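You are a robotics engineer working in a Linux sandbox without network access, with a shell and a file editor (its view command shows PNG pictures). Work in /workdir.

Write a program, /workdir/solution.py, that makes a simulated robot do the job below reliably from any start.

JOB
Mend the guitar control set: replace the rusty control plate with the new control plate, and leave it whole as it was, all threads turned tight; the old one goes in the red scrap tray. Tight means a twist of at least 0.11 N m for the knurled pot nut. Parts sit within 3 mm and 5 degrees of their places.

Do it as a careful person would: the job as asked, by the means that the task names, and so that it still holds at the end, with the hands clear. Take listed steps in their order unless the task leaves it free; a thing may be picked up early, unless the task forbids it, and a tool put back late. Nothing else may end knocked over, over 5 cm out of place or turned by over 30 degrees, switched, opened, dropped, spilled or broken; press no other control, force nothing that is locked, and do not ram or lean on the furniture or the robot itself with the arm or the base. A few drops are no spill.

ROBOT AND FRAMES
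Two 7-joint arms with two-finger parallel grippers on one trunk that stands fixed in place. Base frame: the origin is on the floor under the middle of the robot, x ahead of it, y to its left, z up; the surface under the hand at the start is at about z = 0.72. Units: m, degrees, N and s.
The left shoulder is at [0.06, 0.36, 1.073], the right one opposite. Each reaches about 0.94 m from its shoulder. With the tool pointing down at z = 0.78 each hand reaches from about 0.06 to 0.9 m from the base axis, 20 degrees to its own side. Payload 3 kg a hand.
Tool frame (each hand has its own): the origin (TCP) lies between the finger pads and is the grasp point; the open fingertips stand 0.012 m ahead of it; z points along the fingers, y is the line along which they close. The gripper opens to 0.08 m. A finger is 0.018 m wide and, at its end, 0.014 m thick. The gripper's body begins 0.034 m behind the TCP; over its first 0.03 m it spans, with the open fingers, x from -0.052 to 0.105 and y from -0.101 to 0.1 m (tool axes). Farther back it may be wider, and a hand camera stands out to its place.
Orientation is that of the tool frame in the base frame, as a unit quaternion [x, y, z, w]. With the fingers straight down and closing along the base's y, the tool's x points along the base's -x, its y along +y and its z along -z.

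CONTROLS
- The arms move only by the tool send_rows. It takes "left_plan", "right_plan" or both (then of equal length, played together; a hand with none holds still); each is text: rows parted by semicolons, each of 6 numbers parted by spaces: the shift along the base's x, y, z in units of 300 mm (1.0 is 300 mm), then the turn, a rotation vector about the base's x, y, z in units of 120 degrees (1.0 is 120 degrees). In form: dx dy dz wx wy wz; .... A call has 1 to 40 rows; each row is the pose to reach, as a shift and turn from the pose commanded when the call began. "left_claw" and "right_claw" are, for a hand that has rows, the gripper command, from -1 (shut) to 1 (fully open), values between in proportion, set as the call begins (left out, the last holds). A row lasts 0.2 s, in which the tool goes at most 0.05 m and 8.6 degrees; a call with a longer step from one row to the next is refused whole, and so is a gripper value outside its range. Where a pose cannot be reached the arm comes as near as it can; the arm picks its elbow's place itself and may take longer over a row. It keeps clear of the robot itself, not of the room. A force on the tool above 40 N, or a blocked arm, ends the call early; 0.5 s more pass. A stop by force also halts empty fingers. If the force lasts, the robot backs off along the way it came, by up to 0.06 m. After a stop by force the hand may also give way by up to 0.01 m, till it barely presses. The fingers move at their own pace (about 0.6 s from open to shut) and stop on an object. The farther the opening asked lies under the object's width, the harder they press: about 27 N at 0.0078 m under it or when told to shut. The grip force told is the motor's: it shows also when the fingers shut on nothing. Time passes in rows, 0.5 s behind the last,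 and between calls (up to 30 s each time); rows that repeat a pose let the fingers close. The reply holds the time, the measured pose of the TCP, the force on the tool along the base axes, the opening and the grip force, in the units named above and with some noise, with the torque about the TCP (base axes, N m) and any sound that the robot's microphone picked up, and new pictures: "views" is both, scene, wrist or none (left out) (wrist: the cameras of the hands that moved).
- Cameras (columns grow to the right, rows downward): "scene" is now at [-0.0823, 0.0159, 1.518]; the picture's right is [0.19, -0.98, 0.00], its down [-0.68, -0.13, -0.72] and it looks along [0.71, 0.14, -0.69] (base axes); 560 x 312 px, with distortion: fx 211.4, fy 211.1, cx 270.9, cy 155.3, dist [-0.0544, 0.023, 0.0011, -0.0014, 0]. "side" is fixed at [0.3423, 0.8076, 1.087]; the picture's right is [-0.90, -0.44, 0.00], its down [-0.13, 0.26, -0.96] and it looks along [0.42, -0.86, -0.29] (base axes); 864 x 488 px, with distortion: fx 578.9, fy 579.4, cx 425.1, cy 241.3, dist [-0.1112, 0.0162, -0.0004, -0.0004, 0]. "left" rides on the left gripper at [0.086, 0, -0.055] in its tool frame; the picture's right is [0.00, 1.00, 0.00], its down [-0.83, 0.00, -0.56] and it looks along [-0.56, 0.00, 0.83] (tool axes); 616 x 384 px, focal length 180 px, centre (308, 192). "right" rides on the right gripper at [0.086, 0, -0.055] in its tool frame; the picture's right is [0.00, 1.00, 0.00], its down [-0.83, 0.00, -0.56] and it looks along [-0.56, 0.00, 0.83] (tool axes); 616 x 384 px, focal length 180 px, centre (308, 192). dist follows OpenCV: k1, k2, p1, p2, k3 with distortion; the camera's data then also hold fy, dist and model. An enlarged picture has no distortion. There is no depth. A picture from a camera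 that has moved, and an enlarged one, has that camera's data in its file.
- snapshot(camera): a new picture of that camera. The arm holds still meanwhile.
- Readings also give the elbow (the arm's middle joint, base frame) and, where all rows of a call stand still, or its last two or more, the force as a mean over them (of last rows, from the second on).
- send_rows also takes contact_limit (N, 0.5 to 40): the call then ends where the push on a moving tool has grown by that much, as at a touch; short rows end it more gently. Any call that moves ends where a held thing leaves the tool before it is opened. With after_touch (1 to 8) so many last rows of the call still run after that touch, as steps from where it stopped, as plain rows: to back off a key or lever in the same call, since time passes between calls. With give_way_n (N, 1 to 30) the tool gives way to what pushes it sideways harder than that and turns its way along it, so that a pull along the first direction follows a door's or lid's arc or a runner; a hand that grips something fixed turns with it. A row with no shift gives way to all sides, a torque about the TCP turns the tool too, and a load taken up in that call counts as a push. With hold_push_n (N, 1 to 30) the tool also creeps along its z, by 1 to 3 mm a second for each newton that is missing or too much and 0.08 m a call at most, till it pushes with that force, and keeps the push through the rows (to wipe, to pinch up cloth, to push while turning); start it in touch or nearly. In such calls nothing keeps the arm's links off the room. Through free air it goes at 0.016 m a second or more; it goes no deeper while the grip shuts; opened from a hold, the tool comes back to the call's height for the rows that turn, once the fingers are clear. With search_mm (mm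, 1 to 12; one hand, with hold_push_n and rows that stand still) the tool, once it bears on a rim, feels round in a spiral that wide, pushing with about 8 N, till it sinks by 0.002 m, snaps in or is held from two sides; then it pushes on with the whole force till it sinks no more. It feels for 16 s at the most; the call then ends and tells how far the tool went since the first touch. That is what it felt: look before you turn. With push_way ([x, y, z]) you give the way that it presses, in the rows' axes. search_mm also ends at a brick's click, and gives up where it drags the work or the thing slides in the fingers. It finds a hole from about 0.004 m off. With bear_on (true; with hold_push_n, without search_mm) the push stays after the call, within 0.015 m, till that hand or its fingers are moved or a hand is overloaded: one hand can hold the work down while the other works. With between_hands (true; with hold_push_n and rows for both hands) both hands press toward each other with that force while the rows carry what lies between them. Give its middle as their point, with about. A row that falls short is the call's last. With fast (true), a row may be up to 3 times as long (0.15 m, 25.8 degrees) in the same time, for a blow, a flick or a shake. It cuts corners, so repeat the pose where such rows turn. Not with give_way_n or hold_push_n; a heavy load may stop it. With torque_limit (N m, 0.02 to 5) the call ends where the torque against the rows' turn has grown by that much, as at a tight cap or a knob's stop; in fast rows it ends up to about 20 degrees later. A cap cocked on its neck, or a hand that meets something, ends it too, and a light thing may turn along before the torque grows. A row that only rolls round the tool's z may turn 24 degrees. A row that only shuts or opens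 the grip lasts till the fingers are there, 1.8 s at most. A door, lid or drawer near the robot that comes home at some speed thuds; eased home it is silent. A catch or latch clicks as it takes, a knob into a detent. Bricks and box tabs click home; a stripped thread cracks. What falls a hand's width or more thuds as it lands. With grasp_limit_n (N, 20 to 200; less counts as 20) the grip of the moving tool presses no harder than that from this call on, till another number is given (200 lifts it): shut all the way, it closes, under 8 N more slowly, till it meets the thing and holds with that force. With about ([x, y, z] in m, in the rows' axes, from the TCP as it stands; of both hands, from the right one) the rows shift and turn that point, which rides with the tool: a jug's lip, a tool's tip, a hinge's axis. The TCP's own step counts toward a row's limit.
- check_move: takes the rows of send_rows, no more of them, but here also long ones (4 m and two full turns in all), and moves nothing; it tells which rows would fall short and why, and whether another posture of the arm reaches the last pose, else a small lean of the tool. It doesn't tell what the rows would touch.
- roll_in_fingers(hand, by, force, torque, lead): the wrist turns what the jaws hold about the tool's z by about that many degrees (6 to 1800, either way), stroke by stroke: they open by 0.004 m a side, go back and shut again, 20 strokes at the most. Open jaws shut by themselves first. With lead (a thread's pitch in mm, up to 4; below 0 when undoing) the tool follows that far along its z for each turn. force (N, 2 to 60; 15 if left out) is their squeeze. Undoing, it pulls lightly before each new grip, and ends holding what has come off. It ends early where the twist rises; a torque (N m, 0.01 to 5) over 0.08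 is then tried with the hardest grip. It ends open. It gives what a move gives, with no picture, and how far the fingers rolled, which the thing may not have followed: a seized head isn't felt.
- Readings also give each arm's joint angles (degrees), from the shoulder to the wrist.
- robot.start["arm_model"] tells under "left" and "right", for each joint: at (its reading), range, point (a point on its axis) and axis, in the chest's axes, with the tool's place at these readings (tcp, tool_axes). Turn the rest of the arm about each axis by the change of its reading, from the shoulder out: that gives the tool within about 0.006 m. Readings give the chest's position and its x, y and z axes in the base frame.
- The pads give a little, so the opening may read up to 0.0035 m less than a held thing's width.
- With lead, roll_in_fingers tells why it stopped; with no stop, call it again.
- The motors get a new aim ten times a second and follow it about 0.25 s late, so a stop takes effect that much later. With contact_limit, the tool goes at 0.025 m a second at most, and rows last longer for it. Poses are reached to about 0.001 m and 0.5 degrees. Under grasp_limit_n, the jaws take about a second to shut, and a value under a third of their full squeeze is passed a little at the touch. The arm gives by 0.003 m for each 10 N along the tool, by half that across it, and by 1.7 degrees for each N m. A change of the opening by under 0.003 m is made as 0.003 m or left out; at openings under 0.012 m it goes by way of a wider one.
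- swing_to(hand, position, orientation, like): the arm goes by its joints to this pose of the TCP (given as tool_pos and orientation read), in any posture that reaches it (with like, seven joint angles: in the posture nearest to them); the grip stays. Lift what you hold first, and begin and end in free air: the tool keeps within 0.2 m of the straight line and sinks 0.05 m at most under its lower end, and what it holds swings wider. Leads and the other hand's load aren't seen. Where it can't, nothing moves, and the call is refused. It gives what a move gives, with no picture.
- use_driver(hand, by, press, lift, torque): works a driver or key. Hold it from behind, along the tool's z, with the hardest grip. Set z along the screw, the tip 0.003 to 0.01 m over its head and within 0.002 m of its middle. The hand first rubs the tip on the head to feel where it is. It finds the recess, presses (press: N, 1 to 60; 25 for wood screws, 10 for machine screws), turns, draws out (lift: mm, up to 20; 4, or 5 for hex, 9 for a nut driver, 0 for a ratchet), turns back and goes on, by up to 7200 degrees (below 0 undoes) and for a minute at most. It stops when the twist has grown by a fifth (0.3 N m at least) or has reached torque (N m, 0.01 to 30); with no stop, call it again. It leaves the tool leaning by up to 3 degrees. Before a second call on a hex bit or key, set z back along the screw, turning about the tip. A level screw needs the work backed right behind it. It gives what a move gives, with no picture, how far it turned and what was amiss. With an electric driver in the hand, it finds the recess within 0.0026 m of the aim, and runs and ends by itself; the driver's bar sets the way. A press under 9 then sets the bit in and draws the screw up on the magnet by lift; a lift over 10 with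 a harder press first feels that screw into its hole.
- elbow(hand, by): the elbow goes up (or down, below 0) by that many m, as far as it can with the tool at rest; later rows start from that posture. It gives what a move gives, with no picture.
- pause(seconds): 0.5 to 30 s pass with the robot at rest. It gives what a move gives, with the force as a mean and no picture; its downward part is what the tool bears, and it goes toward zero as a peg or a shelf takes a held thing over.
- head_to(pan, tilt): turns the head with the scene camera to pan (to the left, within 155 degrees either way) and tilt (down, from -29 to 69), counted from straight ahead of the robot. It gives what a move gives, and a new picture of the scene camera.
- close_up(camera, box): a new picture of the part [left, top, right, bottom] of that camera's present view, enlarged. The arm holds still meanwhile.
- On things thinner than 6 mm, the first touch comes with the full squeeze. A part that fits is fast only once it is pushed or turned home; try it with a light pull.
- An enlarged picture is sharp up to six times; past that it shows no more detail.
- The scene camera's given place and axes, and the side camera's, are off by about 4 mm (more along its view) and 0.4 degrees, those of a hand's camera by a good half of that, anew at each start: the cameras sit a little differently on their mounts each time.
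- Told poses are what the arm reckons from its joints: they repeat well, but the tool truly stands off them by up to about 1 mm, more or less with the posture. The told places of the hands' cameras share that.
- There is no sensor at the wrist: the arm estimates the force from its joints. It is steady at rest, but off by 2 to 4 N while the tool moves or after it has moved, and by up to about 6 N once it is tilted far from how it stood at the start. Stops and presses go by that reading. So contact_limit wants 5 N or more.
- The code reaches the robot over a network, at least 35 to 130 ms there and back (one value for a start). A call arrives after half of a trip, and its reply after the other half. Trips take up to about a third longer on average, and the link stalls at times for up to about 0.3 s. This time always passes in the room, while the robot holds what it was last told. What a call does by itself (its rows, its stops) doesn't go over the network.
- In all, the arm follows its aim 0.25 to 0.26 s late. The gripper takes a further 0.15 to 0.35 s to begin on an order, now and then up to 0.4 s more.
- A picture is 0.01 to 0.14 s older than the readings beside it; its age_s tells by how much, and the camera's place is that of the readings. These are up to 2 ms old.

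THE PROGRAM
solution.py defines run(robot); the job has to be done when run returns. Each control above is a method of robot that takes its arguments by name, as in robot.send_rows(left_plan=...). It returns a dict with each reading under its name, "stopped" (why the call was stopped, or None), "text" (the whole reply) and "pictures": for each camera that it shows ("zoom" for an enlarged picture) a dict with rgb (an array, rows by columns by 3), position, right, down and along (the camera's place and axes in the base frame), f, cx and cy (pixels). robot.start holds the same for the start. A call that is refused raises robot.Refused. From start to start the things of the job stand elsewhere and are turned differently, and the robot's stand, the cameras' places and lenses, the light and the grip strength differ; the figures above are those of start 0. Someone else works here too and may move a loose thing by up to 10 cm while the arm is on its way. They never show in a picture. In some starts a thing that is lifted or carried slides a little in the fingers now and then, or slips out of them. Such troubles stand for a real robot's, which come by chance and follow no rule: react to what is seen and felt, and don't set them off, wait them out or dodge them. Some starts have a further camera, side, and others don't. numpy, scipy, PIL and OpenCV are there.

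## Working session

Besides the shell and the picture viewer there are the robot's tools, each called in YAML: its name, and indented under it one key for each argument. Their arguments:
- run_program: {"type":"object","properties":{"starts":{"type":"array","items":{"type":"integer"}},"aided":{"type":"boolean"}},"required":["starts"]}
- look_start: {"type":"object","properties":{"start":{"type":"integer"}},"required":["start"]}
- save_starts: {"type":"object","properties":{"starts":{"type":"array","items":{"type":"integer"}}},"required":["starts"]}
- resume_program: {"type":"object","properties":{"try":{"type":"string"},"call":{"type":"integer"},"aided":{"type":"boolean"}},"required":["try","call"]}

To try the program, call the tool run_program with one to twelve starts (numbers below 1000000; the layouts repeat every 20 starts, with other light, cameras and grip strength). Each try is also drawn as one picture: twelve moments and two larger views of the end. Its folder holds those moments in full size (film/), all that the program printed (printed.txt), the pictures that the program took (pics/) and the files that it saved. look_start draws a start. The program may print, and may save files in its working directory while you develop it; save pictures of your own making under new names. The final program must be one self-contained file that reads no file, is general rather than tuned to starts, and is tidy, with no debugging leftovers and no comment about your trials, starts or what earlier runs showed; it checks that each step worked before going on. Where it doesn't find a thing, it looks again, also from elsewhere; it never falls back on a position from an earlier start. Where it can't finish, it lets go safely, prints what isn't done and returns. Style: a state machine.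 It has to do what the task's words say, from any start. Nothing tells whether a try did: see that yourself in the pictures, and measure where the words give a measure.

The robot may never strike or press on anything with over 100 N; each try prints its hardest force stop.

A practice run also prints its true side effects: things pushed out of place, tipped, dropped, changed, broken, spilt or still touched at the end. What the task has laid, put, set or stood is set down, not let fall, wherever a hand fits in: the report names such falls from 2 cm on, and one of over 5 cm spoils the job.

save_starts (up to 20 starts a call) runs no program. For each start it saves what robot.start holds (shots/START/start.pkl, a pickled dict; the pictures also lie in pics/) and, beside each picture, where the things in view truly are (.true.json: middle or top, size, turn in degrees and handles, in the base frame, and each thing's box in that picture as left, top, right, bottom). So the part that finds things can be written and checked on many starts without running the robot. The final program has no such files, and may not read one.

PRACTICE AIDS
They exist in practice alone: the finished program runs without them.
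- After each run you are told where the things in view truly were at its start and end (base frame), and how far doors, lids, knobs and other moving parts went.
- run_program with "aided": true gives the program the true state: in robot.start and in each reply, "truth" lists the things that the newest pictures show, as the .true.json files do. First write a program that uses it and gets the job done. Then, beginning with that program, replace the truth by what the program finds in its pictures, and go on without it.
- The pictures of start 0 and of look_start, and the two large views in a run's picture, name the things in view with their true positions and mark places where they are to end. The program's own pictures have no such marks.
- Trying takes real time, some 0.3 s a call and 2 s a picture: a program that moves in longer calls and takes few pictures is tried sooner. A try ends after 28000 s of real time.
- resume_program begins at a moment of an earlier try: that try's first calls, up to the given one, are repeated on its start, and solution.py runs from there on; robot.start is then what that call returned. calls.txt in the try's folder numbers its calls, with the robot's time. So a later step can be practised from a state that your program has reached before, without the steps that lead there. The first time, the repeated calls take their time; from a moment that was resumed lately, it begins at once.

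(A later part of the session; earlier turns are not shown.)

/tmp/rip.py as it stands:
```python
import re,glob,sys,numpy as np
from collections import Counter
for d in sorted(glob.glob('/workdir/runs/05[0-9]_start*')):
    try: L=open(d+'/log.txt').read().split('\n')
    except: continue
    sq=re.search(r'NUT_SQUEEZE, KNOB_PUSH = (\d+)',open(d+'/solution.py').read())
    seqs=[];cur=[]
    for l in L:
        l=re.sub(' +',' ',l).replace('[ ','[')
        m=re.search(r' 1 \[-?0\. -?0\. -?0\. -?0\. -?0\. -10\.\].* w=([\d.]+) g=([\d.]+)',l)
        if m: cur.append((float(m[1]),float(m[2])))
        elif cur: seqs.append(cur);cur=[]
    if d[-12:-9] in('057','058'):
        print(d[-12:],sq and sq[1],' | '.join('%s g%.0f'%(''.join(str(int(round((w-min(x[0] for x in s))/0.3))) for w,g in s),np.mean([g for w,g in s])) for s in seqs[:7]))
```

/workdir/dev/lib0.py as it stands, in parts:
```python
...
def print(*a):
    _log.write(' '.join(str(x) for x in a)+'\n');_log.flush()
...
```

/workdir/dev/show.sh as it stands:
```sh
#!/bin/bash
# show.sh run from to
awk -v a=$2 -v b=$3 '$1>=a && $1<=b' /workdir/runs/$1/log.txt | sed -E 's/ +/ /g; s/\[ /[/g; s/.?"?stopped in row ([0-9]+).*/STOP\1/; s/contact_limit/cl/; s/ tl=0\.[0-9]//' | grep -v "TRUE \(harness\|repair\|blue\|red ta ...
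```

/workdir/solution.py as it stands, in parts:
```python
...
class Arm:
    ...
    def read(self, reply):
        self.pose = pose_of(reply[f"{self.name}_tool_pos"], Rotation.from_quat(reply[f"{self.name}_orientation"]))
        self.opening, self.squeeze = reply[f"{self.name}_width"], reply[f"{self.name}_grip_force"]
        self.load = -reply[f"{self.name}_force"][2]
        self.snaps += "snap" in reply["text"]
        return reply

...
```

View /tmp/m.png

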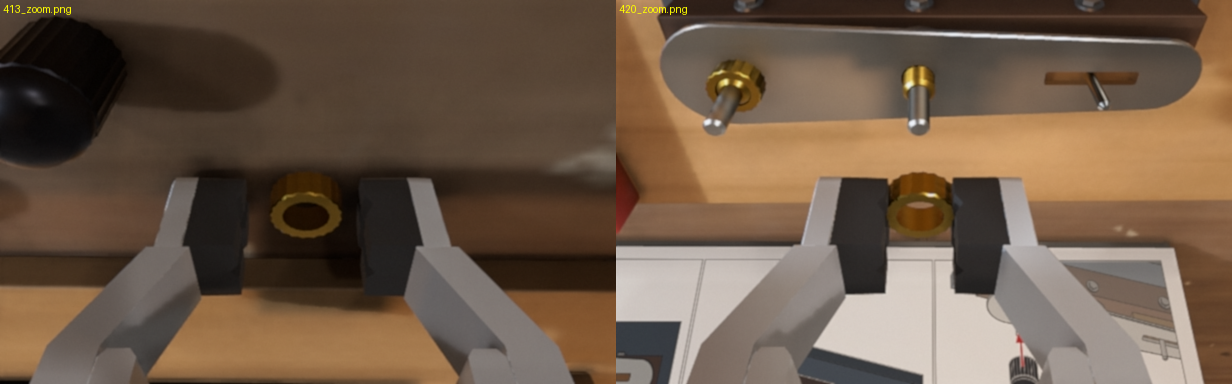

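run_program:
  starts: [240,247,246,255,225,228,229,230,231,232,234,236]

```text
start 240: the program ran to its end; ended at 865 s after 524 calls; force stops 0; side effects: none; picture: runs/063_start240/film.png
truly, at the start (base frame, m): new control plate middle [0.695, 0.315, 0.739], turned -90.0 degrees; knurled pot nut middle [0.735, 0.116, 0.775], turned -90.0 degrees; knurled control knob middle [0.735, 0.116, 0.79], turned -90.0 degrees; knurled pot nut middle [0.735, 0.062, 0.775], turned -90.0 degrees; knurled control knob middle [0.735, 0.062, 0.79], turned -90.0 degrees; rusty control plate middle [0.735, 0.12, 0.771], turned -90.0 degrees; scrap tray top [0.745, -0.08, 0.733], turned -90.0 degrees; red scrap tray middle [0.745, -0.08, 0.74], turned -90.0 degrees; blue flannel middle [0.88, -0.301, 0.737], its own corners [[0.85, -0.228, 0.721], [0.806, -0.328, 0.722], [0.903, -0.397, 0.727], [0.954, -0.221, 0.723]], 30% lying open; harness holder middle [0.735, 0.12, 0.761], turned -90.0 degrees; repair parts board middle [0.745, 0.12, 0.729], turned -90.0 degrees; repair leaflet middle [0.989, 0.063, 0.853], turned -91.0 degrees
truly, at the end (base frame, m): new control plate middle [0.736, 0.119, 0.771], turned -90.0 degrees; knurled pot nut middle [0.737, 0.115, 0.775], turned 137.0 degrees; knurled control knob middle [0.737, 0.115, 0.79], turned -88.0 degrees; knurled pot nut middle [0.737, 0.061, 0.775], turned 80.0 degrees; knurled control knob middle [0.737, 0.061, 0.79], turned -91.0 degrees; rusty control plate middle [0.746, -0.081, 0.734], turned 180.0 degrees; scrap tray top [0.746, -0.08, 0.733], turned -90.0 degrees
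! 268 pick_up the outer nut is not in the fingers
! 274 pick_up the outer nut is not where it was
The new plate is on, the nuts are tight, the knobs are fast and the rusty plate is in the tray.
calls 524 t 865.0 cpu 23

start 247: the program ran to its end; ended at 857 s after 508 calls; force stops 0; side effects: none; picture: runs/063_start247/film.png
truly, at the start (base frame, m): new control plate middle [0.695, 0.265, 0.739], turned -90.0 degrees; knurled pot nut middle [0.735, 0.066, 0.775], turned -90.0 degrees; knurled control knob middle [0.735, 0.066, 0.79], turned -90.0 degrees; knurled pot nut middle [0.735, 0.012, 0.775], turned -90.0 degrees; knurled control knob middle [0.735, 0.012, 0.79], turned -90.0 degrees; rusty control plate middle [0.735, 0.07, 0.771], turned -90.0 degrees; scrap tray top [0.745, -0.13, 0.733], turned -90.0 degrees; red scrap tray middle [0.745, -0.13, 0.74], turned -90.0 degrees; harness holder middle [0.735, 0.07, 0.761], turned -90.0 degrees; repair parts board middle [0.745, 0.07, 0.729], turned -90.0 degrees
truly, at the end (base frame, m): new control plate middle [0.736, 0.07, 0.771], turned -89.0 degrees; knurled pot nut middle [0.736, 0.066, 0.775], turned -43.0 degrees; knurled control knob middle [0.736, 0.066, 0.79], turned -90.0 degrees; knurled pot nut middle [0.736, 0.012, 0.775], turned 135.0 degrees; knurled control knob middle [0.736, 0.012, 0.79], turned -87.0 degrees; rusty control plate middle [0.746, -0.13, 0.734], turned 180.0 degrees; scrap tray top [0.745, -0.13, 0.733], turned -90.0 degrees
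The new plate is on, the nuts are tight, the knobs are fast and the rusty plate is in the tray.
calls 508 t 856.8 cpu 22

start 246: the program ran to its end; ended at 857 s after 496 calls; force stops 0; side effects: none; picture: runs/063_start246/film.png
truly, at the start (base frame, m): new control plate middle [0.695, 0.215, 0.739], turned -90.0 degrees; knurled pot nut middle [0.735, 0.016, 0.775], turned -90.0 degrees; knurled control knob middle [0.735, 0.016, 0.79], turned -90.0 degrees; knurled pot nut middle [0.735, -0.038, 0.775], turned -90.0 degrees; knurled control knob middle [0.735, -0.038, 0.79], turned -90.0 degrees; rusty control plate middle [0.735, 0.02, 0.771], turned -90.0 degrees; scrap tray top [0.745, -0.18, 0.733], turned -90.0 degrees; red scrap tray middle [0.745, -0.18, 0.74], turned -90.0 degrees; harness holder middle [0.735, 0.02, 0.761], turned -90.0 degrees; repair parts board middle [0.745, 0.02, 0.729], turned -90.0 degrees
truly, at the end (base frame, m): new control plate middle [0.735, 0.02, 0.771], turned -90.0 degrees; knurled pot nut middle [0.735, 0.016, 0.775], turned -112.0 degrees; knurled control knob middle [0.735, 0.016, 0.79], turned -92.0 degrees; knurled pot nut middle [0.735, -0.038, 0.775], turned -114.0 degrees; knurled control knob middle [0.735, -0.038, 0.79], turned -91.0 degrees; rusty control plate middle [0.745, -0.18, 0.734], turned 180.0 degrees; scrap tray top [0.745, -0.18, 0.733], turned -90.0 degrees
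The new plate is on, the nuts are tight, the knobs are fast and the rusty plate is in the tray.
calls 496 t 857.2 cpu 21

start 255: the program ran to its end; ended at 848 s after 477 calls; force stops 0; side effects: none; picture: runs/063_start255/film.png
truly, at the start (base frame, m): new control plate middle [0.695, 0.165, 0.739], turned -90.0 degrees; knurled pot nut middle [0.735, -0.034, 0.775], turned -90.0 degrees; knurled control knob middle [0.735, -0.034, 0.79], turned -90.0 degrees; knurled pot nut middle [0.735, -0.088, 0.775], turned -90.0 degrees; knurled control knob middle [0.735, -0.088, 0.79], turned -90.0 degrees; rusty control plate middle [0.735, -0.03, 0.771], turned -90.0 degrees; scrap tray top [0.745, -0.23, 0.733], turned -90.0 degrees; red scrap tray middle [0.745, -0.23, 0.74], turned -90.0 degrees; harness holder middle [0.735, -0.03, 0.761], turned -90.0 degrees; repair parts board middle [0.745, -0.03, 0.729], turned -90.0 degrees
truly, at the end (base frame, m): new control plate middle [0.736, -0.029, 0.771], turned -89.0 degrees; knurled pot nut middle [0.736, -0.033, 0.775], turned -108.0 degrees; knurled control knob middle [0.736, -0.033, 0.79], turned -92.0 degrees; knurled pot nut middle [0.736, -0.087, 0.775], turned -110.0 degrees; knurled control knob middle [0.736, -0.087, 0.79], turned -89.0 degrees; rusty control plate middle [0.742, -0.229, 0.734], turned -179.0 degrees; scrap tray top [0.746, -0.23, 0.733], turned -90.0 degrees
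The new plate is on, the nuts are tight, the knobs are fast and the rusty plate is in the tray.
calls 477 t 847.9 cpu 21

start 225: the program ran to its end; ended at 894 s after 528 calls; force stops 0; side effects: none; picture: runs/063_start225/film.png
truly, at the start (base frame, m): new control plate middle [0.545, 0.215, 0.739], turned -90.0 degrees; knurled pot nut middle [0.585, 0.016, 0.775], turned -90.0 degrees; knurled control knob middle [0.585, 0.016, 0.79], turned -90.0 degrees; knurled pot nut middle [0.585, -0.038, 0.775], turned -90.0 degrees; knurled control knob middle [0.585, -0.038, 0.79], turned -90.0 degrees; rusty control plate middle [0.585, 0.02, 0.771], turned -90.0 degrees; scrap tray top [0.595, -0.18, 0.733], turned -90.0 degrees; red scrap tray middle [0.595, -0.18, 0.74], turned -90.0 degrees; harness holder middle [0.585, 0.02, 0.761], turned -90.0 degrees; repair parts board middle [0.595, 0.02, 0.729], turned -90.0 degrees; blue flannel middle [0.73, -0.401, 0.737], its own corners [[0.7, -0.328, 0.721], [0.656, -0.429, 0.722], [0.753, -0.497, 0.727], [0.804, -0.321, 0.723]], 30% lying open; repair leaflet middle [0.834, 0.041, 0.853], turned -90.0 degrees
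truly, at the end (base frame, m): new control plate middle [0.584, 0.021, 0.771], turned -90.0 degrees; knurled pot nut middle [0.585, 0.017, 0.775], turned 126.0 degrees; knurled control knob middle [0.585, 0.017, 0.79], turned -93.0 degrees; knurled pot nut middle [0.584, -0.037, 0.775], turned 173.0 degrees; knurled control knob middle [0.584, -0.037, 0.79], turned -68.0 degrees; rusty control plate middle [0.588, -0.18, 0.734], turned 180.0 degrees; scrap tray top [0.595, -0.18, 0.733], turned -90.0 degrees; blue flannel middle [0.73, -0.401, 0.737], its own corners [[0.7, -0.328, 0.721], [0.656, -0.429, 0.722], [0.753, -0.497, 0.727], [0.804, -0.321, 0.723]], 30% lying open; red scrap tray middle [0.595, -0.18, 0.74], turned -90.0 degrees
! 274 pick_up the outer nut is not where it was
The new plate is on, the nuts are tight, the knobs are fast and the rusty plate is in the tray.
calls 528 t 894.3 cpu 24

start 228: the program ran to its end; ended at 949 s after 544 calls; force stops 0; side effects: none; picture: runs/063_start228/film.png
truly, at the start (base frame, m): new control plate middle [0.545, 0.115, 0.739], turned -90.0 degrees; knurled pot nut middle [0.585, -0.084, 0.775], turned -90.0 degrees; knurled control knob middle [0.585, -0.084, 0.79], turned -90.0 degrees; knurled pot nut middle [0.585, -0.138, 0.775], turned -90.0 degrees; knurled control knob middle [0.585, -0.138, 0.79], turned -90.0 degrees; rusty control plate middle [0.585, -0.08, 0.771], turned -90.0 degrees; scrap tray top [0.595, -0.28, 0.733], turned -90.0 degrees; red scrap tray middle [0.595, -0.28, 0.74], turned -90.0 degrees; harness holder middle [0.585, -0.08, 0.761], turned -90.0 degrees; repair parts board middle [0.595, -0.08, 0.729], turned -90.0 degrees; blue flannel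 middle [0.73, -0.501, 0.737], its own corners [[0.7, -0.428, 0.721], [0.656, -0.528, 0.722], [0.753, -0.597, 0.727], [0.804, -0.421, 0.723]], 30% lying open; repair leaflet middle [0.852, -0.045, 0.853], turned -91.0 degrees
truly, at the end (base frame, m): new control plate middle [0.586, -0.08, 0.771], turned -91.0 degrees; knurled pot nut middle [0.585, -0.084, 0.775], turned 160.0 degrees; knurled control knob middle [0.585, -0.084, 0.79], turned -86.0 degrees; knurled pot nut middle [0.585, -0.138, 0.775], turned 114.0 degrees; knurled control knob middle [0.585, -0.138, 0.79], turned -89.0 degrees; rusty control plate middle [0.595, -0.278, 0.734], turned 180.0 degrees; scrap tray top [0.596, -0.278, 0.733], turned -90.0 degrees; red scrap tray middle [0.596, -0.278, 0.74], turned -90.0 degrees; blue flannel middle [0.73, -0.501, 0.737], its own corners [[0.7, -0.428, 0.721], [0.656, -0.528, 0.722], [0.753, -0.597, 0.727], [0.804, -0.421, 0.723]], 30% lying open
The new plate is on, the nuts are tight, the knobs are fast and the rusty plate is in the tray.
calls 544 t 948.5 cpu 40

start 229: the program ran to its end; ended at 891 s after 520 calls; force stops 0; side effects: none; picture: runs/063_start229/film.png
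truly, at the start (base frame, m): new control plate middle [0.545, 0.165, 0.739], turned -90.0 degrees; knurled pot nut middle [0.585, -0.034, 0.775], turned -90.0 degrees; knurled control knob middle [0.585, -0.034, 0.79], turned -90.0 degrees; knurled pot nut middle [0.585, -0.088, 0.775], turned -90.0 degrees; knurled control knob middle [0.585, -0.088, 0.79], turned -90.0 degrees; rusty control plate middle [0.585, -0.03, 0.771], turned -90.0 degrees; scrap tray top [0.595, -0.23, 0.733], turned -90.0 degrees; red scrap tray middle [0.595, -0.23, 0.74], turned -90.0 degrees; harness holder middle [0.585, -0.03, 0.761], turned -90.0 degrees; repair parts board middle [0.595, -0.03, 0.729], turned -90.0 degrees; blue flannel middle [0.73, -0.451, 0.737], its own corners [[0.7, -0.378, 0.721], [0.656, -0.479, 0.722], [0.753, -0.547, 0.727], [0.804, -0.371, 0.723]], 30% lying open; repair leaflet middle [0.828, -0.04, 0.853], turned -88.0 degrees
truly, at the end (base frame, m): new control plate middle [0.585, -0.028, 0.771], turned -90.0 degrees; knurled pot nut middle [0.585, -0.032, 0.775], turned -104.0 degrees; knurled control knob middle [0.585, -0.032, 0.79], turned -111.0 degrees; knurled pot nut middle [0.585, -0.086, 0.775], turned 166.0 degrees; knurled control knob middle [0.585, -0.086, 0.79], turned -91.0 degrees; rusty control plate middle [0.595, -0.23, 0.734], turned 180.0 degrees; scrap tray top [0.595, -0.23, 0.733], turned -90.0 degrees; red scrap tray middle [0.595, -0.23, 0.74], turned -90.0 degrees; blue flannel middle [0.73, -0.451, 0.737], its own corners [[0.7, -0.378, 0.721], [0.656, -0.479, 0.722], [0.753, -0.547, 0.727], [0.804, -0.371, 0.723]], 30% lying open
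The new plate is on, the nuts are tight, the knobs are fast and the rusty plate is in the tray.
calls 520 t 891.1 cpu 24

start 230: the program ran to its end; ended at 883 s after 508 calls; force stops 1, the hardest at 40 N; side effects: none; picture: runs/063_start230/film.png
truly, at the start (base frame, m): new control plate middle [0.645, 0.215, 0.739], turned -90.0 degrees; knurled pot nut middle [0.685, 0.016, 0.775], turned -90.0 degrees; knurled control knob middle [0.685, 0.016, 0.79], turned -90.0 degrees; knurled pot nut middle [0.685, -0.038, 0.775], turned -90.0 degrees; knurled control knob middle [0.685, -0.038, 0.79], turned -90.0 degrees; rusty control plate middle [0.685, 0.02, 0.771], turned -90.0 degrees; scrap tray top [0.695, -0.18, 0.733], turned -90.0 degrees; red scrap tray middle [0.695, -0.18, 0.74], turned -90.0 degrees; blue flannel middle [0.83, -0.401, 0.737], its own corners [[0.8, -0.328, 0.721], [0.756, -0.429, 0.722], [0.853, -0.497, 0.727], [0.904, -0.321, 0.723]], 30% lying open; harness holder middle [0.685, 0.02, 0.761], turned -90.0 degrees; repair parts board middle [0.695, 0.02, 0.729], turned -90.0 degrees; repair leaflet middle [0.924, -0.017, 0.853], turned -93.0 degrees
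truly, at the end (base frame, m): new control plate middle [0.686, 0.02, 0.771], turned -90.0 degrees; knurled pot nut middle [0.686, 0.016, 0.775], turned -110.0 degrees; knurled control knob middle [0.686, 0.016, 0.79], turned -91.0 degrees; knurled pot nut middle [0.686, -0.038, 0.775], turned -108.0 degrees; knurled control knob middle [0.686, -0.038, 0.79], turned -86.0 degrees; rusty control plate middle [0.697, -0.18, 0.734], turned 180.0 degrees; scrap tray top [0.696, -0.18, 0.733], turned -90.0 degrees
The new plate is on, the nuts are tight, the knobs are fast and the rusty plate is in the tray.
calls 508 t 883.4 cpu 22

start 231: the program ran to its end; ended at 835 s after 494 calls; force stops 0; side effects: none; picture: runs/063_start231/film.png
truly, at the start (base frame, m): new control plate middle [0.595, 0.165, 0.739], turned -90.0 degrees; knurled pot nut middle [0.635, -0.034, 0.775], turned -90.0 degrees; knurled control knob middle [0.635, -0.034, 0.79], turned -90.0 degrees; knurled pot nut middle [0.635, -0.088, 0.775], turned -90.0 degrees; knurled control knob middle [0.635, -0.088, 0.79], turned -90.0 degrees; rusty control plate middle [0.635, -0.03, 0.771], turned -90.0 degrees; scrap tray top [0.645, -0.23, 0.733], turned -90.0 degrees; red scrap tray middle [0.645, -0.23, 0.74], turned -90.0 degrees; blue flannel middle [0.78, -0.451, 0.737], its own corners [[0.75, -0.378, 0.721], [0.706, -0.479, 0.722], [0.803, -0.547, 0.727], [0.854, -0.371, 0.723]], 30% lying open; harness holder middle [0.635, -0.03, 0.761], turned -90.0 degrees; repair parts board middle [0.645, -0.03, 0.729], turned -90.0 degrees; repair leaflet middle [0.9, -0.076, 0.853], turned -94.0 degrees
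truly, at the end (base frame, m): new control plate middle [0.634, -0.029, 0.771], turned -90.0 degrees; knurled pot nut middle [0.634, -0.034, 0.775], turned -142.0 degrees; knurled control knob middle [0.634, -0.034, 0.79], turned -72.0 degrees; knurled pot nut middle [0.634, -0.088, 0.775], turned -114.0 degrees; knurled control knob middle [0.634, -0.088, 0.79], turned -89.0 degrees; rusty control plate middle [0.643, -0.231, 0.734], turned -180.0 degrees; scrap tray top [0.645, -0.23, 0.733], turned -90.0 degrees; red scrap tray middle [0.645, -0.23, 0.74], turned -90.0 degrees; blue flannel middle [0.78, -0.451, 0.737], its own corners [[0.75, -0.378, 0.721], [0.706, -0.479, 0.722], [0.803, -0.547, 0.727], [0.854, -0.371, 0.723]], 30% lying open
! 455 pick_up the middle knob is not where it was
The new plate is on, the nuts are tight, the knobs are fast and the rusty plate is in the tray.
calls 494 t 834.8 cpu 23

start 232: the program ran to its end; ended at 855 s after 495 calls; force stops 0; side effects: none; picture: runs/063_start232/film.png
truly, at the start (base frame, m): new control plate middle [0.595, 0.165, 0.739], turned -90.0 degrees; knurled pot nut middle [0.635, -0.034, 0.775], turned -90.0 degrees; knurled control knob middle [0.635, -0.034, 0.79], turned -90.0 degrees; knurled pot nut middle [0.635, -0.088, 0.775], turned -90.0 degrees; knurled control knob middle [0.635, -0.088, 0.79], turned -90.0 degrees; rusty control plate middle [0.635, -0.03, 0.771], turned -90.0 degrees; scrap tray top [0.645, -0.23, 0.733], turned -90.0 degrees; red scrap tray middle [0.645, -0.23, 0.74], turned -90.0 degrees; harness holder middle [0.635, -0.03, 0.761], turned -90.0 degrees; repair parts board middle [0.645, -0.03, 0.729], turned -90.0 degrees
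truly, at the end (base frame, m): new control plate middle [0.635, -0.027, 0.771], turned -91.0 degrees; knurled pot nut middle [0.635, -0.031, 0.775], turned -107.0 degrees; knurled control knob middle [0.635, -0.031, 0.79], turned -91.0 degrees; knurled pot nut middle [0.634, -0.085, 0.775], turned -110.0 degrees; knurled control knob middle [0.634, -0.085, 0.79], turned -93.0 degrees; rusty control plate middle [0.646, -0.23, 0.734], turned -180.0 degrees; scrap tray top [0.646, -0.23, 0.733], turned -90.0 degrees; red scrap tray middle [0.646, -0.23, 0.74], turned -90.0 degrees; blue flannel middle [0.78, -0.451, 0.737], its own corners [[0.75, -0.378, 0.721], [0.706, -0.479, 0.722], [0.803, -0.547, 0.727], [0.854, -0.371, 0.723]], 30% lying open
The new plate is on, the nuts are tight, the knobs are fast and the rusty plate is in the tray.
calls 495 t 854.6 cpu 21

start 234: the program ran to its end; ended at 866 s after 493 calls; force stops 0; side effects: none; picture: runs/063_start234/film.png
truly, at the start (base frame, m): new control plate middle [0.545, 0.215, 0.739], turned -90.0 degrees; knurled pot nut middle [0.585, 0.016, 0.775], turned -90.0 degrees; knurled control knob middle [0.585, 0.016, 0.79], turned -90.0 degrees; knurled pot nut middle [0.585, -0.038, 0.775], turned -90.0 degrees; knurled control knob middle [0.585, -0.038, 0.79], turned -90.0 degrees; rusty control plate middle [0.585, 0.02, 0.771], turned -90.0 degrees; scrap tray top [0.595, -0.18, 0.733], turned -90.0 degrees; red scrap tray middle [0.595, -0.18, 0.74], turned -90.0 degrees; blue flannel middle [0.73, -0.401, 0.737], its own corners [[0.7, -0.328, 0.721], [0.656, -0.429, 0.722], [0.753, -0.497, 0.727], [0.804, -0.321, 0.723]], 30% lying open; harness holder middle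 [0.585, 0.02, 0.761], turned -90.0 degrees; repair parts board middle [0.595, 0.02, 0.729], turned -90.0 degrees; repair leaflet middle [0.846, -0.014, 0.853], turned -95.0 degrees
truly, at the end (base frame, m): new control plate middle [0.584, 0.021, 0.771], turned -91.0 degrees; knurled pot nut middle [0.584, 0.017, 0.775], turned 58.0 degrees; knurled control knob middle [0.584, 0.017, 0.79], turned -85.0 degrees; knurled pot nut middle [0.583, -0.037, 0.775], turned -112.0 degrees; knurled control knob middle [0.583, -0.037, 0.79], turned -91.0 degrees; rusty control plate middle [0.595, -0.181, 0.734], turned 179.0 degrees; scrap tray top [0.595, -0.18, 0.733], turned -90.0 degrees; blue flannel middle [0.73, -0.401, 0.737], its own corners [[0.7, -0.328, 0.721], [0.656, -0.429, 0.722], [0.753, -0.497, 0.727], [0.804, -0.321, 0.723]], 30% lying open; red scrap tray middle [0.595, -0.18, 0.74], turned -90.0 degrees
The new plate is on, the nuts are tight, the knobs are fast and the rusty plate is in the tray.
calls 493 t 865.6 cpu 21

start 236: the program ran to its end; ended at 862 s after 507 calls; force stops 0; side effects: none; picture: runs/063_start236/film.png
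truly, at the start (base frame, m): new control plate middle [0.545, 0.215, 0.739], turned -90.0 degrees; knurled pot nut middle [0.585, 0.016, 0.775], turned -90.0 degrees; knurled control knob middle [0.585, 0.016, 0.79], turned -90.0 degrees; knurled pot nut middle [0.585, -0.038, 0.775], turned -90.0 degrees; knurled control knob middle [0.585, -0.038, 0.79], turned -90.0 degrees; rusty control plate middle [0.585, 0.02, 0.771], turned -90.0 degrees; scrap tray top [0.595, -0.18, 0.733], turned -90.0 degrees; red scrap tray middle [0.595, -0.18, 0.74], turned -90.0 degrees; harness holder middle [0.585, 0.02, 0.761], turned -90.0 degrees; repair parts board middle [0.595, 0.02, 0.729], turned -90.0 degrees; blue flannel middle [0.73, -0.401, 0.737], its own corners [[0.7, -0.328, 0.721], [0.656, -0.429, 0.722], [0.753, -0.497, 0.727], [0.804, -0.321, 0.723]], 30% lying open; repair leaflet middle [0.844, -0.091, 0.853], turned -83.0 degrees
truly, at the end (base frame, m): new control plate middle [0.586, 0.02, 0.771], turned -90.0 degrees; knurled pot nut middle [0.586, 0.015, 0.775], turned -37.0 degrees; knurled control knob middle [0.586, 0.015, 0.79], turned -90.0 degrees; knurled pot nut middle [0.585, -0.039, 0.775], turned -115.0 degrees; knurled control knob middle [0.585, -0.039, 0.79], turned -93.0 degrees; rusty control plate middle [0.596, -0.18, 0.734], turned 180.0 degrees; scrap tray top [0.595, -0.18, 0.733], turned -90.0 degrees; blue flannel middle [0.73, -0.401, 0.737], its own corners [[0.7, -0.328, 0.721], [0.656, -0.429, 0.722], [0.753, -0.497, 0.727], [0.804, -0.321, 0.723]], 30% lying open; red scrap tray middle [0.595, -0.18, 0.74], turned -90.0 degrees
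The new plate is on, the nuts are tight, the knobs are fast and the rusty plate is in the tray.
calls 507 t 862.2 cpu 22
```

```bash
cd /workdir/runs; sed -i "s/05\[0-9\]_start/06[3-9]_start/; s/in('057','058')/>='063'/" /tmp/rip.py; python3 /tmp/rip.py; grep "==\|!!" 063_start228/log.txt | sed -n 10,30p; grep -n "40 N" 063_start230/log.txt | cut -c1-200; ../dev/show.sh 063_start240 255 283 190
```

```text
063_start225 32 2002210 g25 | 2101220 g25
063_start228 32 0001330 g27 | 3200331 g27
063_start229 32 3101321 g25 | 3201331 g26
063_start230 32 3201231 g26 | 33102320 g26
063_start231 32 32002310 g34 | 200231 g34
063_start232 32 2201221 g26 | 32012210 g25
063_start234 32 23202321 g33 | 01221 g33
063_start236 32 232012210 g29 | 102320 g30
063_start240 32 233113320 g32 | 22002220 g32
063_start246 32 33113330 g33 | 33102320 g33
063_start247 32 3201331 g29 | 3200331 g29
063_start255 32 3102330 g26 | 3201331 g26
 135  230.6 == undo_nut middle nut
 192  328.4 == park middle nut
 201  348.3 == pick_up rusty plate
 211  367.6 == scrap_plate rusty plate
 213  371.3 !! SETBACK scrap_plate the right hand was stopped on its way
 213  371.3 == recover rusty plate
 215  373.2 == find rusty plate
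 221  382.0 == pick_up rusty plate
 221  382.0 == drag_plate rusty plate
 229  413.6 == find rusty plate
 236  425.6 == pick_up rusty plate
 236  425.6 == drag_plate rusty plate
 244  455.7 == find rusty plate
 251  466.5 == pick_up rusty plate
 261  489.3 == scrap_plate rusty plate
 270  505.4 == check_tray rusty plate
 272  507.1 == pick_up new plate
 283  526.2 == fit_plate new plate
 300  551.0 == pick_up outer nut
 312  571.0 == start_nut outer nut
 330  598.8 == tighten_nut outer nut
134: 124  222.4     r 32 [  0.   0. -32.   0.   0.   0.]  {'contact_limit': 5} -> [ 562.7 -106.7  732.5] h=-0.1 tl=0.4 w=14.4 g=26.1 F=[1.3, 1.6, 1.5] Mz=0.11 ['stopped in row 12 (right hand): the for
 255 425.9 l 1 [0. 0. 0. 0. 0. 0.] o=43 -> [735.5 116.3 777.1] h=-89.7 tl=1.2 w=42.6 g=0.0 F=[-0.1, -0.5, -0.4] Mz=0.18 
 256 427.4 l 5 [0. 0. 50. 0. 0. 0.] -> [736.2 116.1 826.9] h=-89.7 tl=1.2 w=42.6 g=0.0 F=[-0.6, -1.0, -1.5] Mz=-0.04 
 257 427.4 fit PLATE [257] q=0.96 [735.7 120.3 769.9 -0.2 -0.5 -89.8] d [-0.2 0.6 -0.1 -0.2 -0.5 0.1] 
 257 427.4 == pick_up outer nut
 258 429.5 l 1 [0. 0. 0. 0. 0. 0.] o=24 -> [736.2 116. 826.8] h=-89.7 tl=1.2 w=24.6 g=0.1 F=[-0.5, -1.2, -1.7] Mz=-0.04 
 259 432.9 l 14 [-124. -122.2 -0.8 0.8 -1.1 89.7] -> [611.7 -6.3 826. ] h=-0.1 w=24.6 g=0.0 F=[0.7, -0.7, -0.8] Mz=-0.02 
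 260 435.5 l 4 [0.5 0.1 -42.8 -0.1 -0.2 0.2] {'cl': 12} -> [612.5 -5.8 783.4] h=-0.1 w=24.6 g=0.1 F=[-0.7, -0.8, -0.1] Mz=0.12 
 261 435.5 fit NUT [261] q=0.73 [612. -5.9 720. 0. 0. -144.1] d [-0.2 0.2 0. 0. 0. 1.7] 
 262 436.8 l 3 [-0.5 -0.1 0. -0.1 -0.2 1.9] -> [612.4 -5.6 783.4] h=2.1 w=24.6 g=0.1 F=[-1.0, -0.9, 0.3] Mz=0.12 
 263 437.9 l 3 [-0.4 -0.3 0. 0.1 0.5 -0.3] -> [611.7 -6.4 783.7] h=1.6 w=24.6 g=0.2 F=[0.8, -1.1, 0.4] Mz=0.09 
 264 440.7 l 11 [0.3 0.5 -43.5 -0.1 -0.2 0.2] {'cl': 9} -> [611.6 -6. 739.6] h=1.9 w=24.6 g=0.0 F=[1.1, -1.5, 0.4] Mz=0.1 
 265 443.3 l 15 [0. 0. -15. 0. 0. 0.] {'cl': 5} -> [611.8 -6.3 733.3] h=1.9 w=24.6 g=0.0 F=[0.8, 0.4, 0.6] Mz=0.1 STOP10
 266 444.0 l 1 [0. 0. 0.8 0. 0. 0. ] -> [611.9 -6.3 734.2] h=1.9 w=24.6 g=0.0 F=[0.3, 0.3, -0.4] Mz=0.02 
 267 444.0 fit NUT [267] q=0.20 [612.1 -5.9 720. 0. 0. -144.2] d [0.1 0. 0. 0. 0. -0.1] 
 268 445.3 l 1 [0. 0. 0. 0. 0. 0.] o=0 {'grasp_limit_n': 200} -> [611.8 -6.3 734.1] h=1.9 w=0.0 g=24.9 F=[0.4, 0.2, -0.2] Mz=0.02 
 268 445.3 !! SETBACK pick_up the outer nut is not in the fingers
 268 445.3 == recover outer nut
 269 446.0 l 1 [0. 0. 0. 0. 0. 0.] -> [611.8 -6.3 734.1] h=1.9 w=0.0 g=25.2 F=[0.3, 0.4, -0.4] Mz=0.03 
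 270 450.4 l 19 [0. 0. 91.9 0. 0. 0. ] -> [611.8 -5.3 825.5] h=1.9 w=0.0 g=24.9 F=[-0.7, -1.0, -1.7] Mz=0.08 
 270 450.4 == pick_up outer nut
 271 452.2 l 1 [0. 0. 0. 0. 0. 0.] o=24 -> [611.9 -5.4 825.4] h=1.9 w=24.0 g=0.0 F=[-0.8, -1.0, -1.6] Mz=0.09 
 272 453.8 l 5 [0.1 -0.5 0.6 0.1 -0.1 -16.9] -> [612.4 -6.5 825.9] h=-14.8 w=24.0 g=0.0 F=[0.7, 0.0, 0.1] Mz=0.09 
 273 456.4 l 4 [-0.4 0.6 -42.7 0. -0. -0.1] {'cl': 12} -> [611.6 -5.7 783.4] h=-14.8 w=24.0 g=0.0 F=[0.5, -0.4, -0.9] Mz=0.09 
 274 456.4 fit NUT [274] q=0.10 [612.9 -6.2 720. 0. 0. -144.4] d [1. -0.3 0. 0. 0. -0.2] 
 274 456.4 !! SETBACK pick_up the outer nut is not where it was
 274 456.4 == recover outer nut
 275 457.3 l 1 [0. 0. 0. 0. 0. 0.] -> [611.6 -5.7 783.5] h=-14.8 w=24.0 g=0.1 F=[0.4, -0.5, -0.8] Mz=0.09 
 276 459.6 l 9 [0. 0. 42.5 0. 0. 0. ] -> [611.4 -5.8 826.3] h=-14.8 w=24.0 g=0.0 F=[1.3, -1.0, -1.0] Mz=0.05 
 276 459.6 == find outer nut
 276 459.6 - search outer nut 
 277 461.2 l 5 [-39.4 -0.2 77.7 0. -0. 14.9] -> [572.1 -5.8 903.4] h=-0.1 w=24.0 g=0.1 F=[0.1, -0.3, -0.8] Mz=0.18 
 278 461.2 cand [278] ['0.65 [569.1 34.5 729. 0. ]', '0.27 [576.1 -80.3 729. 0. ]', '0.27 [629.3 137.4 729. 0. ]']
 279 462.8 l 4 [-3. 40.3 -54.4 -0.3 0.3 0.2] -> [569.7 34.4 849.7] h=-0.1 w=24.0 g=0.0 F=[0.4, -0.3, -1.2] Mz=0.1 
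 281 466.2 l 14 [-0.6 0.1 -0.7 -0.2 -0. -89.8] -> [568.7 34.6 848.6] h=-89.7 w=24.0 g=0.0 F=[0.5, -1.4, 0.0] Mz=-0.02 
 282 466.2 fit NUT [280, 282] q=0.97 [572.8 35.7 720. 0. 0. 1.1] d [3.8 1.3 -9. 0. 0. 1.1] 
 282 466.2 == pick_up outer nut
 283 468.5 l 1 [0. 0. 0. 0. 0. 0.] o=24 -> [568.7 34.6 848.7] h=-89.7 w=24.0 g=0.1 F=[0.3, -1.3, -0.1] Mz=-0.02 
```

```bash
cd /workdir/dev; cp -r src src_c10b; ./build.sh final; cat src/b_vision.py; awk 'length>120{print FILENAME": "FNR}' /workdir/solution.py; python3 - <<'EOF'
import re,ast
s=open('/workdir/solution.py').read()
t=ast.parse(s)
names=set()
for n in ast.walk(t):
    if isinstance(n,(ast.FunctionDef,ast.ClassDef)): names.add(n.name)
    if isinstance(n,ast.Name) and isinstance(n.ctx,ast.Store): names.add(n.id)
    if isinstance(n,ast.Attribute) and isinstance(n.ctx,ast.Store): names.add(n.attr)
print([n for n in sorted(names) if len(re.findall(r'\b'+n+r'\b',s))<2])
print(re.findall(r'.*(?:open\(|truth|pickle|sleep|print\().*',s))
print([i for i in range(len(s.split('\n'))-3) if s.split('\n')[i:i+3]==['','','']])
EOF
python3 -m pycodestyle --max-line-length=120 /workdir/solution.py 2>&1 | head
```

```text
1552 /workdir/solution.py

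# ---------------------------------------------------------------- vision

class View:
    """A hand camera's picture with the pose of the hand that took it."""

    def __init__(self, picture, hand, opening, mount):
        self.image = cv2.GaussianBlur(np.asarray(picture["rgb"], np.float32)[..., :3], (0, 0), 0.8)
        self.focal, self.centre = picture["f"], np.array([picture["cx"], picture["cy"]]) - 0.5
        self.hand = hand
        self.set_mount(mount)
        self.open_sight = np.ones(self.image.shape[:2], np.uint8)
        self.block_out(fingers(opening), hand)

    def block_out(self, shape, pose):
        for _, vertices in placed(shape, pose):
            hide(self.open_sight, self.project(vertices))

    def set_mount(self, mount):
        """The mount is the camera's shift and rotation vector from its nominal place, in the tool frame."""
        self.eye = point_on(self.hand, *(CAMERA_PLACE + mount[:3]))
        self.axes = CAMERA_AXES @ (turn_of(self.hand) * Rotation.from_rotvec(mount[3:], degrees=True)).as_matrix().T

    def project(self, points):
        seen = (points - self.eye) @ self.axes.T
        return self.focal * seen[..., :2] / np.maximum(seen[..., 2:], 1e-3) + self.centre

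    def same_sight(self, pose, z):
        """The pose, shifted along its line of sight to the height z."""
        return np.r_[self.eye + (pose[:3] - self.eye) * (z - self.eye[2]) / (pose[2] - self.eye[2]), pose[3:]]

    def colours(self, pixels):
        pixels = pixels.astype(np.float32)
        return cv2.remap(self.image, pixels[..., 0], pixels[..., 1], cv2.INTER_LINEAR, borderMode=cv2.BORDER_REPLICATE)

    def shows(self, pixels, sight=None):
        sight = self.open_sight if sight is None else sight
        inner = np.clip(pixels, 3, np.array(sight.shape[::-1]) - 4)
        index = inner.round().astype(int)
        return (inner == pixels).all(-1) & (sight[index[..., 1], index[..., 0]] > 0)

    def overhead(self, grid, z):
        """The picture laid on the level plane at z, and where it is valid."""
        pixels = self.project(np.dstack([grid, np.full(grid.shape[:2], z)]))
        valid = cv2.erode(self.shows(pixels).astype(np.uint8), np.ones((3, 3), np.uint8))
        return self.colours(pixels), valid.astype(np.float32)


def hide(sight, pixels):
    outline = cv2.convexHull(np.clip(pixels, -5000, 5000).round().astype(np.int32))
    cv2.fillConvexPoly(sight, outline, 0)
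    cv2.polylines(sight, [outline], True, 0, 4)


def stations(line, spacing):
    """Even steps along a line: their segments, shares of those, and normals."""
    steps = np.diff(line, axis=0)
    lengths = np.linalg.norm(steps, axis=1) + 1e-9
    run = np.r_[0, np.cumsum(lengths)]
    marks = np.arange(min(spacing, run[-1]) / 2, min(run[-1], 2000 * spacing), spacing)
    segment = np.clip(np.searchsorted(run, marks) - 1, 0, len(steps) - 1)
    normals = steps[segment][:, ::-1] * [1, -1] / lengths[segment, None]
    return segment, ((marks - run[segment]) / lengths[segment])[:, None], normals


def visible_edges(view, shape, pose):
    """Points on the edges that the view should show, in the shape's frame, and their normals in the picture."""
    sight, points, normals = view.open_sight.copy(), [], []
    for (kind, own), (_, vertices) in zip(shape, placed(shape, pose)):
        pixels, order, opaque = view.project(vertices), np.arange(len(own)), kind in ("solid", "cover")
        if kind == "face" and cv2.contourArea(pixels.astype(np.float32), oriented=True) > 0:
            continue
        if opaque:
            order = cv2.convexHull(pixels.astype(np.float32), returnPoints=False)[:, 0]
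        if kind != "cover":
            order = np.r_[order, order[0]]
            segment, share, across = stations(pixels[order], 4.0)
            spots = own[order[segment]] * (1 - share) + own[order[segment + 1]] * share
            shown = view.shows(view.project(pose[:3] + turn_of(pose).apply(spots)), sight)
            points.append(spots[shown])
            normals.append(across[shown])
        if opaque:
            hide(sight, pixels)
    return np.vstack(points), np.vstack(normals)


def nearest_edges(view, pixels, normals, reach):
    """How far along each normal the picture has an edge, and how clear that edge is."""
    if not len(pixels):
        return np.zeros(0), np.zeros(0)
    offsets = np.arange(-reach - 1.5, reach + 1.6, 0.5)
    colours = view.colours(pixels[:, None] + normals[:, None] * offsets[None, :, None])
    slope = np.linalg.norm(colours[:, 4:] - colours[:, :-4], axis=2)
    contrast = slope / (np.linalg.norm(colours[:, 2:-2], axis=2) + 60)
    before, here, after, offsets = slope[:, :-2], slope[:, 1:-1], slope[:, 2:], offsets[3:-3]
    merit = np.minimum(contrast[:, 1:-1], 0.25) ** 0.7 * (here >= before) * (here > after)
    best = np.arange(len(pixels)), (merit * np.exp(-(offsets / reach) ** 2)).argmax(1)
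    fine = 0.25 * (before - after)[best] / np.minimum((before - 2 * here + after)[best], -1e-6)
    found = merit[best] > 0
    return found * (offsets[best[1]] + fine), found * np.clip(contrast[:, 1:-1][best] / 0.12, 0, 1)


def fit(views, shape, pose, spread, reaches=(12, 8, 6, 4, 3, 2, 2), mount=None):
    """Moves a pose, within its spread, till the shape's edges lie on the pictures' edges.

    Returns the pose and the share of the edges that the pictures confirm. A mount that is given is fitted too,
    in place.
    """
    first = np.r_[pose, [] if mount is None else mount]
    spread = np.r_[spread, [] if mount is None else [3 * MM] * 3 + [0.4] * 3]
    state, free = first.copy(), np.flatnonzero(spread)

    def pixels_at(values, edges):
        for view in views if mount is not None else ():
            view.set_mount(values[6:])
        turn = turn_of(values[:6]).as_matrix()
        return [view.project(points @ turn.T + values[:3]) for view, (points, _) in zip(views, edges)]

    for reach in reaches:
        edges = [visible_edges(view, shape, state[:6]) for view in views]
        normals = np.vstack([across for _, across in edges])
        if len(normals) < 15:
            return np.array(pose, float), 0.0
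        pixels = pixels_at(state, edges)
        misses, clarity = np.hstack([nearest_edges(view, spots, across, reach)
                                     for view, spots, (_, across) in zip(views, pixels, edges)])
        nudged = [np.vstack(pixels_at(state + nudge, edges)) for nudge in 1e-3 * np.diag(spread)[free]]
        slopes = np.array([((spots - np.vstack(pixels)) * normals).sum(1) / 1e-3 for spots in nudged]).T
        step, strayed = np.zeros(len(free)), (state - first)[free] / spread[free]
        for softness in (reach / 2, reach / 3, reach / 4, reach / 4):
            weights = clarity / (1 + ((misses - slopes @ step) / max(softness, 0.6)) ** 2) ** 2 / 4
            step = np.linalg.solve(slopes.T @ (slopes * weights[:, None]) + np.eye(len(free)),
                                   slopes.T @ (weights * misses) - strayed)
        state[free] += step * spread[free]
        pixels_at(state, edges)
    if mount is not None:
        mount[:] = state[6:]
    return state[:6], float(np.mean(clarity * (abs(misses - slopes @ step) < 1.2)))


def best_fit(views, shape, guesses, spread):
    """The best fit from several guesses; the first one stands unless another is clearly better."""
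    results = [fit(views, shape, guess, spread) for guess in guesses]
    best = max(results, key=lambda result: result[1])
    return best if best[1] > results[0][1] + 0.03 else results[0]


def level_grid(centre, radius, cell):
    steps = np.arange(-radius, radius + cell / 2, cell)
    return np.dstack(np.meshgrid(centre[0] + steps, centre[1] + steps))


def level_maps(views, grid, z):
    """The views' mean log colours on a level plane, their edges (as doubled directions), and what they show."""
    logs, edges, count = 0.0, 0.0, 0.0
    for view in views:
        colours, valid = view.overhead(grid, z)
        colours, valid = np.log(colours + 20), valid[..., None]
        down, across = np.gradient(colours, axis=(0, 1))
        xx, yy, xy = (across ** 2).sum(2), (down ** 2).sum(2), (across * down).sum(2)
        edges = edges + np.dstack([xx - yy, 2 * xy]) / (xx + yy + 0.008)[..., None] * valid
        logs, count = logs + colours * valid, count + valid
    share = 1 / np.maximum(count, 1)
    return logs * share, cv2.GaussianBlur(edges * share, (0, 0), 1.0), np.minimum(count[..., 0], 1)


def stencils(outline, yaw, cell):
    """The edges of an outline that is turned by yaw, the area within it and a band round it."""
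    size = int(np.linalg.norm(outline[:, :2], axis=1).max() / cell) + 6
    line = yawed(yaw).apply(np.vstack([outline, outline[0]]))[:, :2] / cell + size
    segment, share, normals = stations(line, 0.5)
    column, row = (line[segment] * (1 - share) + line[segment + 1] * share).round().astype(int).T
    edges = np.zeros((2 * size + 1, 2 * size + 1, 2), np.float32)
    np.add.at(edges, (row, column), np.c_[normals[:, 0] ** 2 - normals[:, 1] ** 2, 2 * normals.prod(1)])
    area = cv2.fillConvexPoly(np.zeros(edges.shape[:2], np.float32), line.round().astype(np.int32), 1.0)
    band = cv2.dilate(area, np.ones((9, 9), np.uint8)) - cv2.dilate(area, np.ones((3, 3), np.uint8))
    return edges / len(segment), area / area.sum(), band / band.sum()


def overlap(field, stencil):
    return cv2.filter2D(field.astype(np.float32), -1, stencil, borderType=cv2.BORDER_CONSTANT)


def candidates(views, look, centre, radius, allowed=None):
    """The likeliest level poses, at the centre's height, of a thing with that look, each with its merit."""
    grid = level_grid(centre, radius, look.cell)
    maps = [level_maps(views, grid, centre[2] + outline[0, 2]) for outline in look.outlines]
    logs, _, shown = maps[0]
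    tint = logs @ look.tint
    tint = (tint - np.median(tint[shown > 0])) * shown if shown.any() else shown
    merit, best_yaw = np.full(shown.shape, -1.0), np.zeros(shown.shape)
    for yaw in range(0, look.yaw_period, 5):
        edges, areas, bands = zip(*(stencils(outline, yaw, look.cell) for outline in look.outlines))
        match = sum(overlap(field[..., k], stencil[..., k])
                    for (_, field, _), stencil in zip(maps, edges) for k in (0, 1)) / len(maps)
        match += 0.4 * np.tanh(overlap(tint, areas[0] - bands[0]) / 0.5)
        best_yaw[match > merit] = wrap(yaw)
        merit = np.maximum(merit, match)
    if allowed:
        merit[~allowed(grid)] = -1.0
    found = []
    for _ in range(3):
        index = np.unravel_index(merit.argmax(), merit.shape)
        found.append((level_pose(np.r_[grid[index], centre[2]], best_yaw[index]), float(merit[index])))
        merit[np.linalg.norm(grid - grid[index], axis=2) < 14 * look.cell] = -1.0
    return found


def edge_distances(view):
    """For each of twelve directions, how far every pixel is from an edge that faces that way."""
    logs = 100 * np.log(view.image + 20)
    across, down = (cv2.Sobel(logs, cv2.CV_32F, *order) for order in ((1, 0), (0, 1)))
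    edges = cv2.Canny(across.astype(np.int16), down.astype(np.int16), 25, 50, L2gradient=True) * view.open_sight > 0
    doubled = np.arctan2(2 * (across * down).sum(2), (across ** 2 - down ** 2).sum(2))
    blanks = [~edges | (np.cos(doubled - way * np.pi / 6) < 0.82) for way in range(12)]
    return np.array([cv2.distanceTransform(blank.astype(np.uint8), cv2.DIST_L2, 3) for blank in blanks])


def fallen_plate_poses(views, last, scatter, ground):
    """Likely poses of a plate that lies anyhow near its last pose, above the heights that ground() gives.

    Random poses climb toward the pictures' edges, and the best ones are kept.
    """
    spots, ahead = [], []
    for outline, spacing in [(PLATE_RIM, 11.4 * MM)] + [(cut, 10 * MM) for cut in PLATE_CUTS]:
        line = np.vstack([outline, outline[0]])
        segment, share, normals = stations(line[:, :2], spacing)
        spots.append(line[segment] * (1 - share) + line[segment + 1] * share)
        ahead.append(spots[-1] + MM * np.cross(UP, np.c_[normals, np.zeros(len(normals))]))
    spots, ahead, maps = np.vstack(spots), np.vstack(ahead), [edge_distances(view) for view in views]
    weights, on_rim = np.where(abs(spots[:, 0]) > 66 * MM, 3, 1), (abs(spots[:, 1]) > 6 * MM)

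    def score(poses, reach):
        turns = Rotation.from_euler("xyz", poses[:, 3:], degrees=True).as_matrix().transpose(0, 2, 1)
        points = poses[:, None, :3] + spots @ turns
        total = -1.0 * len(views) * (ground(points) > points[..., 2] + reach / 2 * MM) @ on_rim
        for view, distances in zip(views, maps):
            pixels = view.project(points)
            along = view.project(poses[:, None, :3] + ahead @ turns) - pixels
            way = np.round(np.arctan2(along[..., 0], -along[..., 1]) * 12 / np.pi).astype(int) % 12
            index = np.clip(pixels, 0, np.array(distances.shape[:0:-1]) - 1).round().astype(int)
            total += np.maximum(1 - distances[way, index[..., 1], index[..., 0]] / reach, 0) @ weights
        return total

    random = np.random.default_rng(0)
    poses = random.normal([*last[:2], 0, 0, 0, last[5]], [scatter, scatter, 0, 32, 8, scatter / MM], (50000, 6))
    poses[:, 2] = random.uniform(TABLE_Z, BOARD_Z + SHAFT_TOP + 5 * MM, len(poses))
    for reach, keep in ((12, 600), (9, 300), (7, 150), (5, 80), (4, 40)):
        poses = poses[np.argsort(-score(poses, reach))[:keep]]
        for _ in range(3):
            steps = random.normal(0, np.array([4 * MM] * 3 + [14, 4, 4]) * (reach - 2) / 10, (12, keep, 6))
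            trials = np.concatenate([[poses], poses + steps])
            trials[..., 3] = np.clip(trials[..., 3], -90, 90)
            poses = trials[score(trials.reshape(-1, 6), reach).reshape(-1, keep).argmax(0), np.arange(keep)]
    return poses[np.argsort(-score(poses, 3))]
['check_tray', 'drag_plate', 'find', 'fit_knob', 'fit_plate', 'give_up', 'inspect', 'pick_up', 'press_knob', 'pull_knob', 'start_nut', 'survey', 'tighten_nut', 'undo_nut']
['        print("The new plate is on, the nuts are tight, the knobs are fast and the rusty plate is in the tray.")', '        print(f"Stopped: {self.trouble}. Not done: {names}.")']
[]
python3.13: No module named pycodestyle
```

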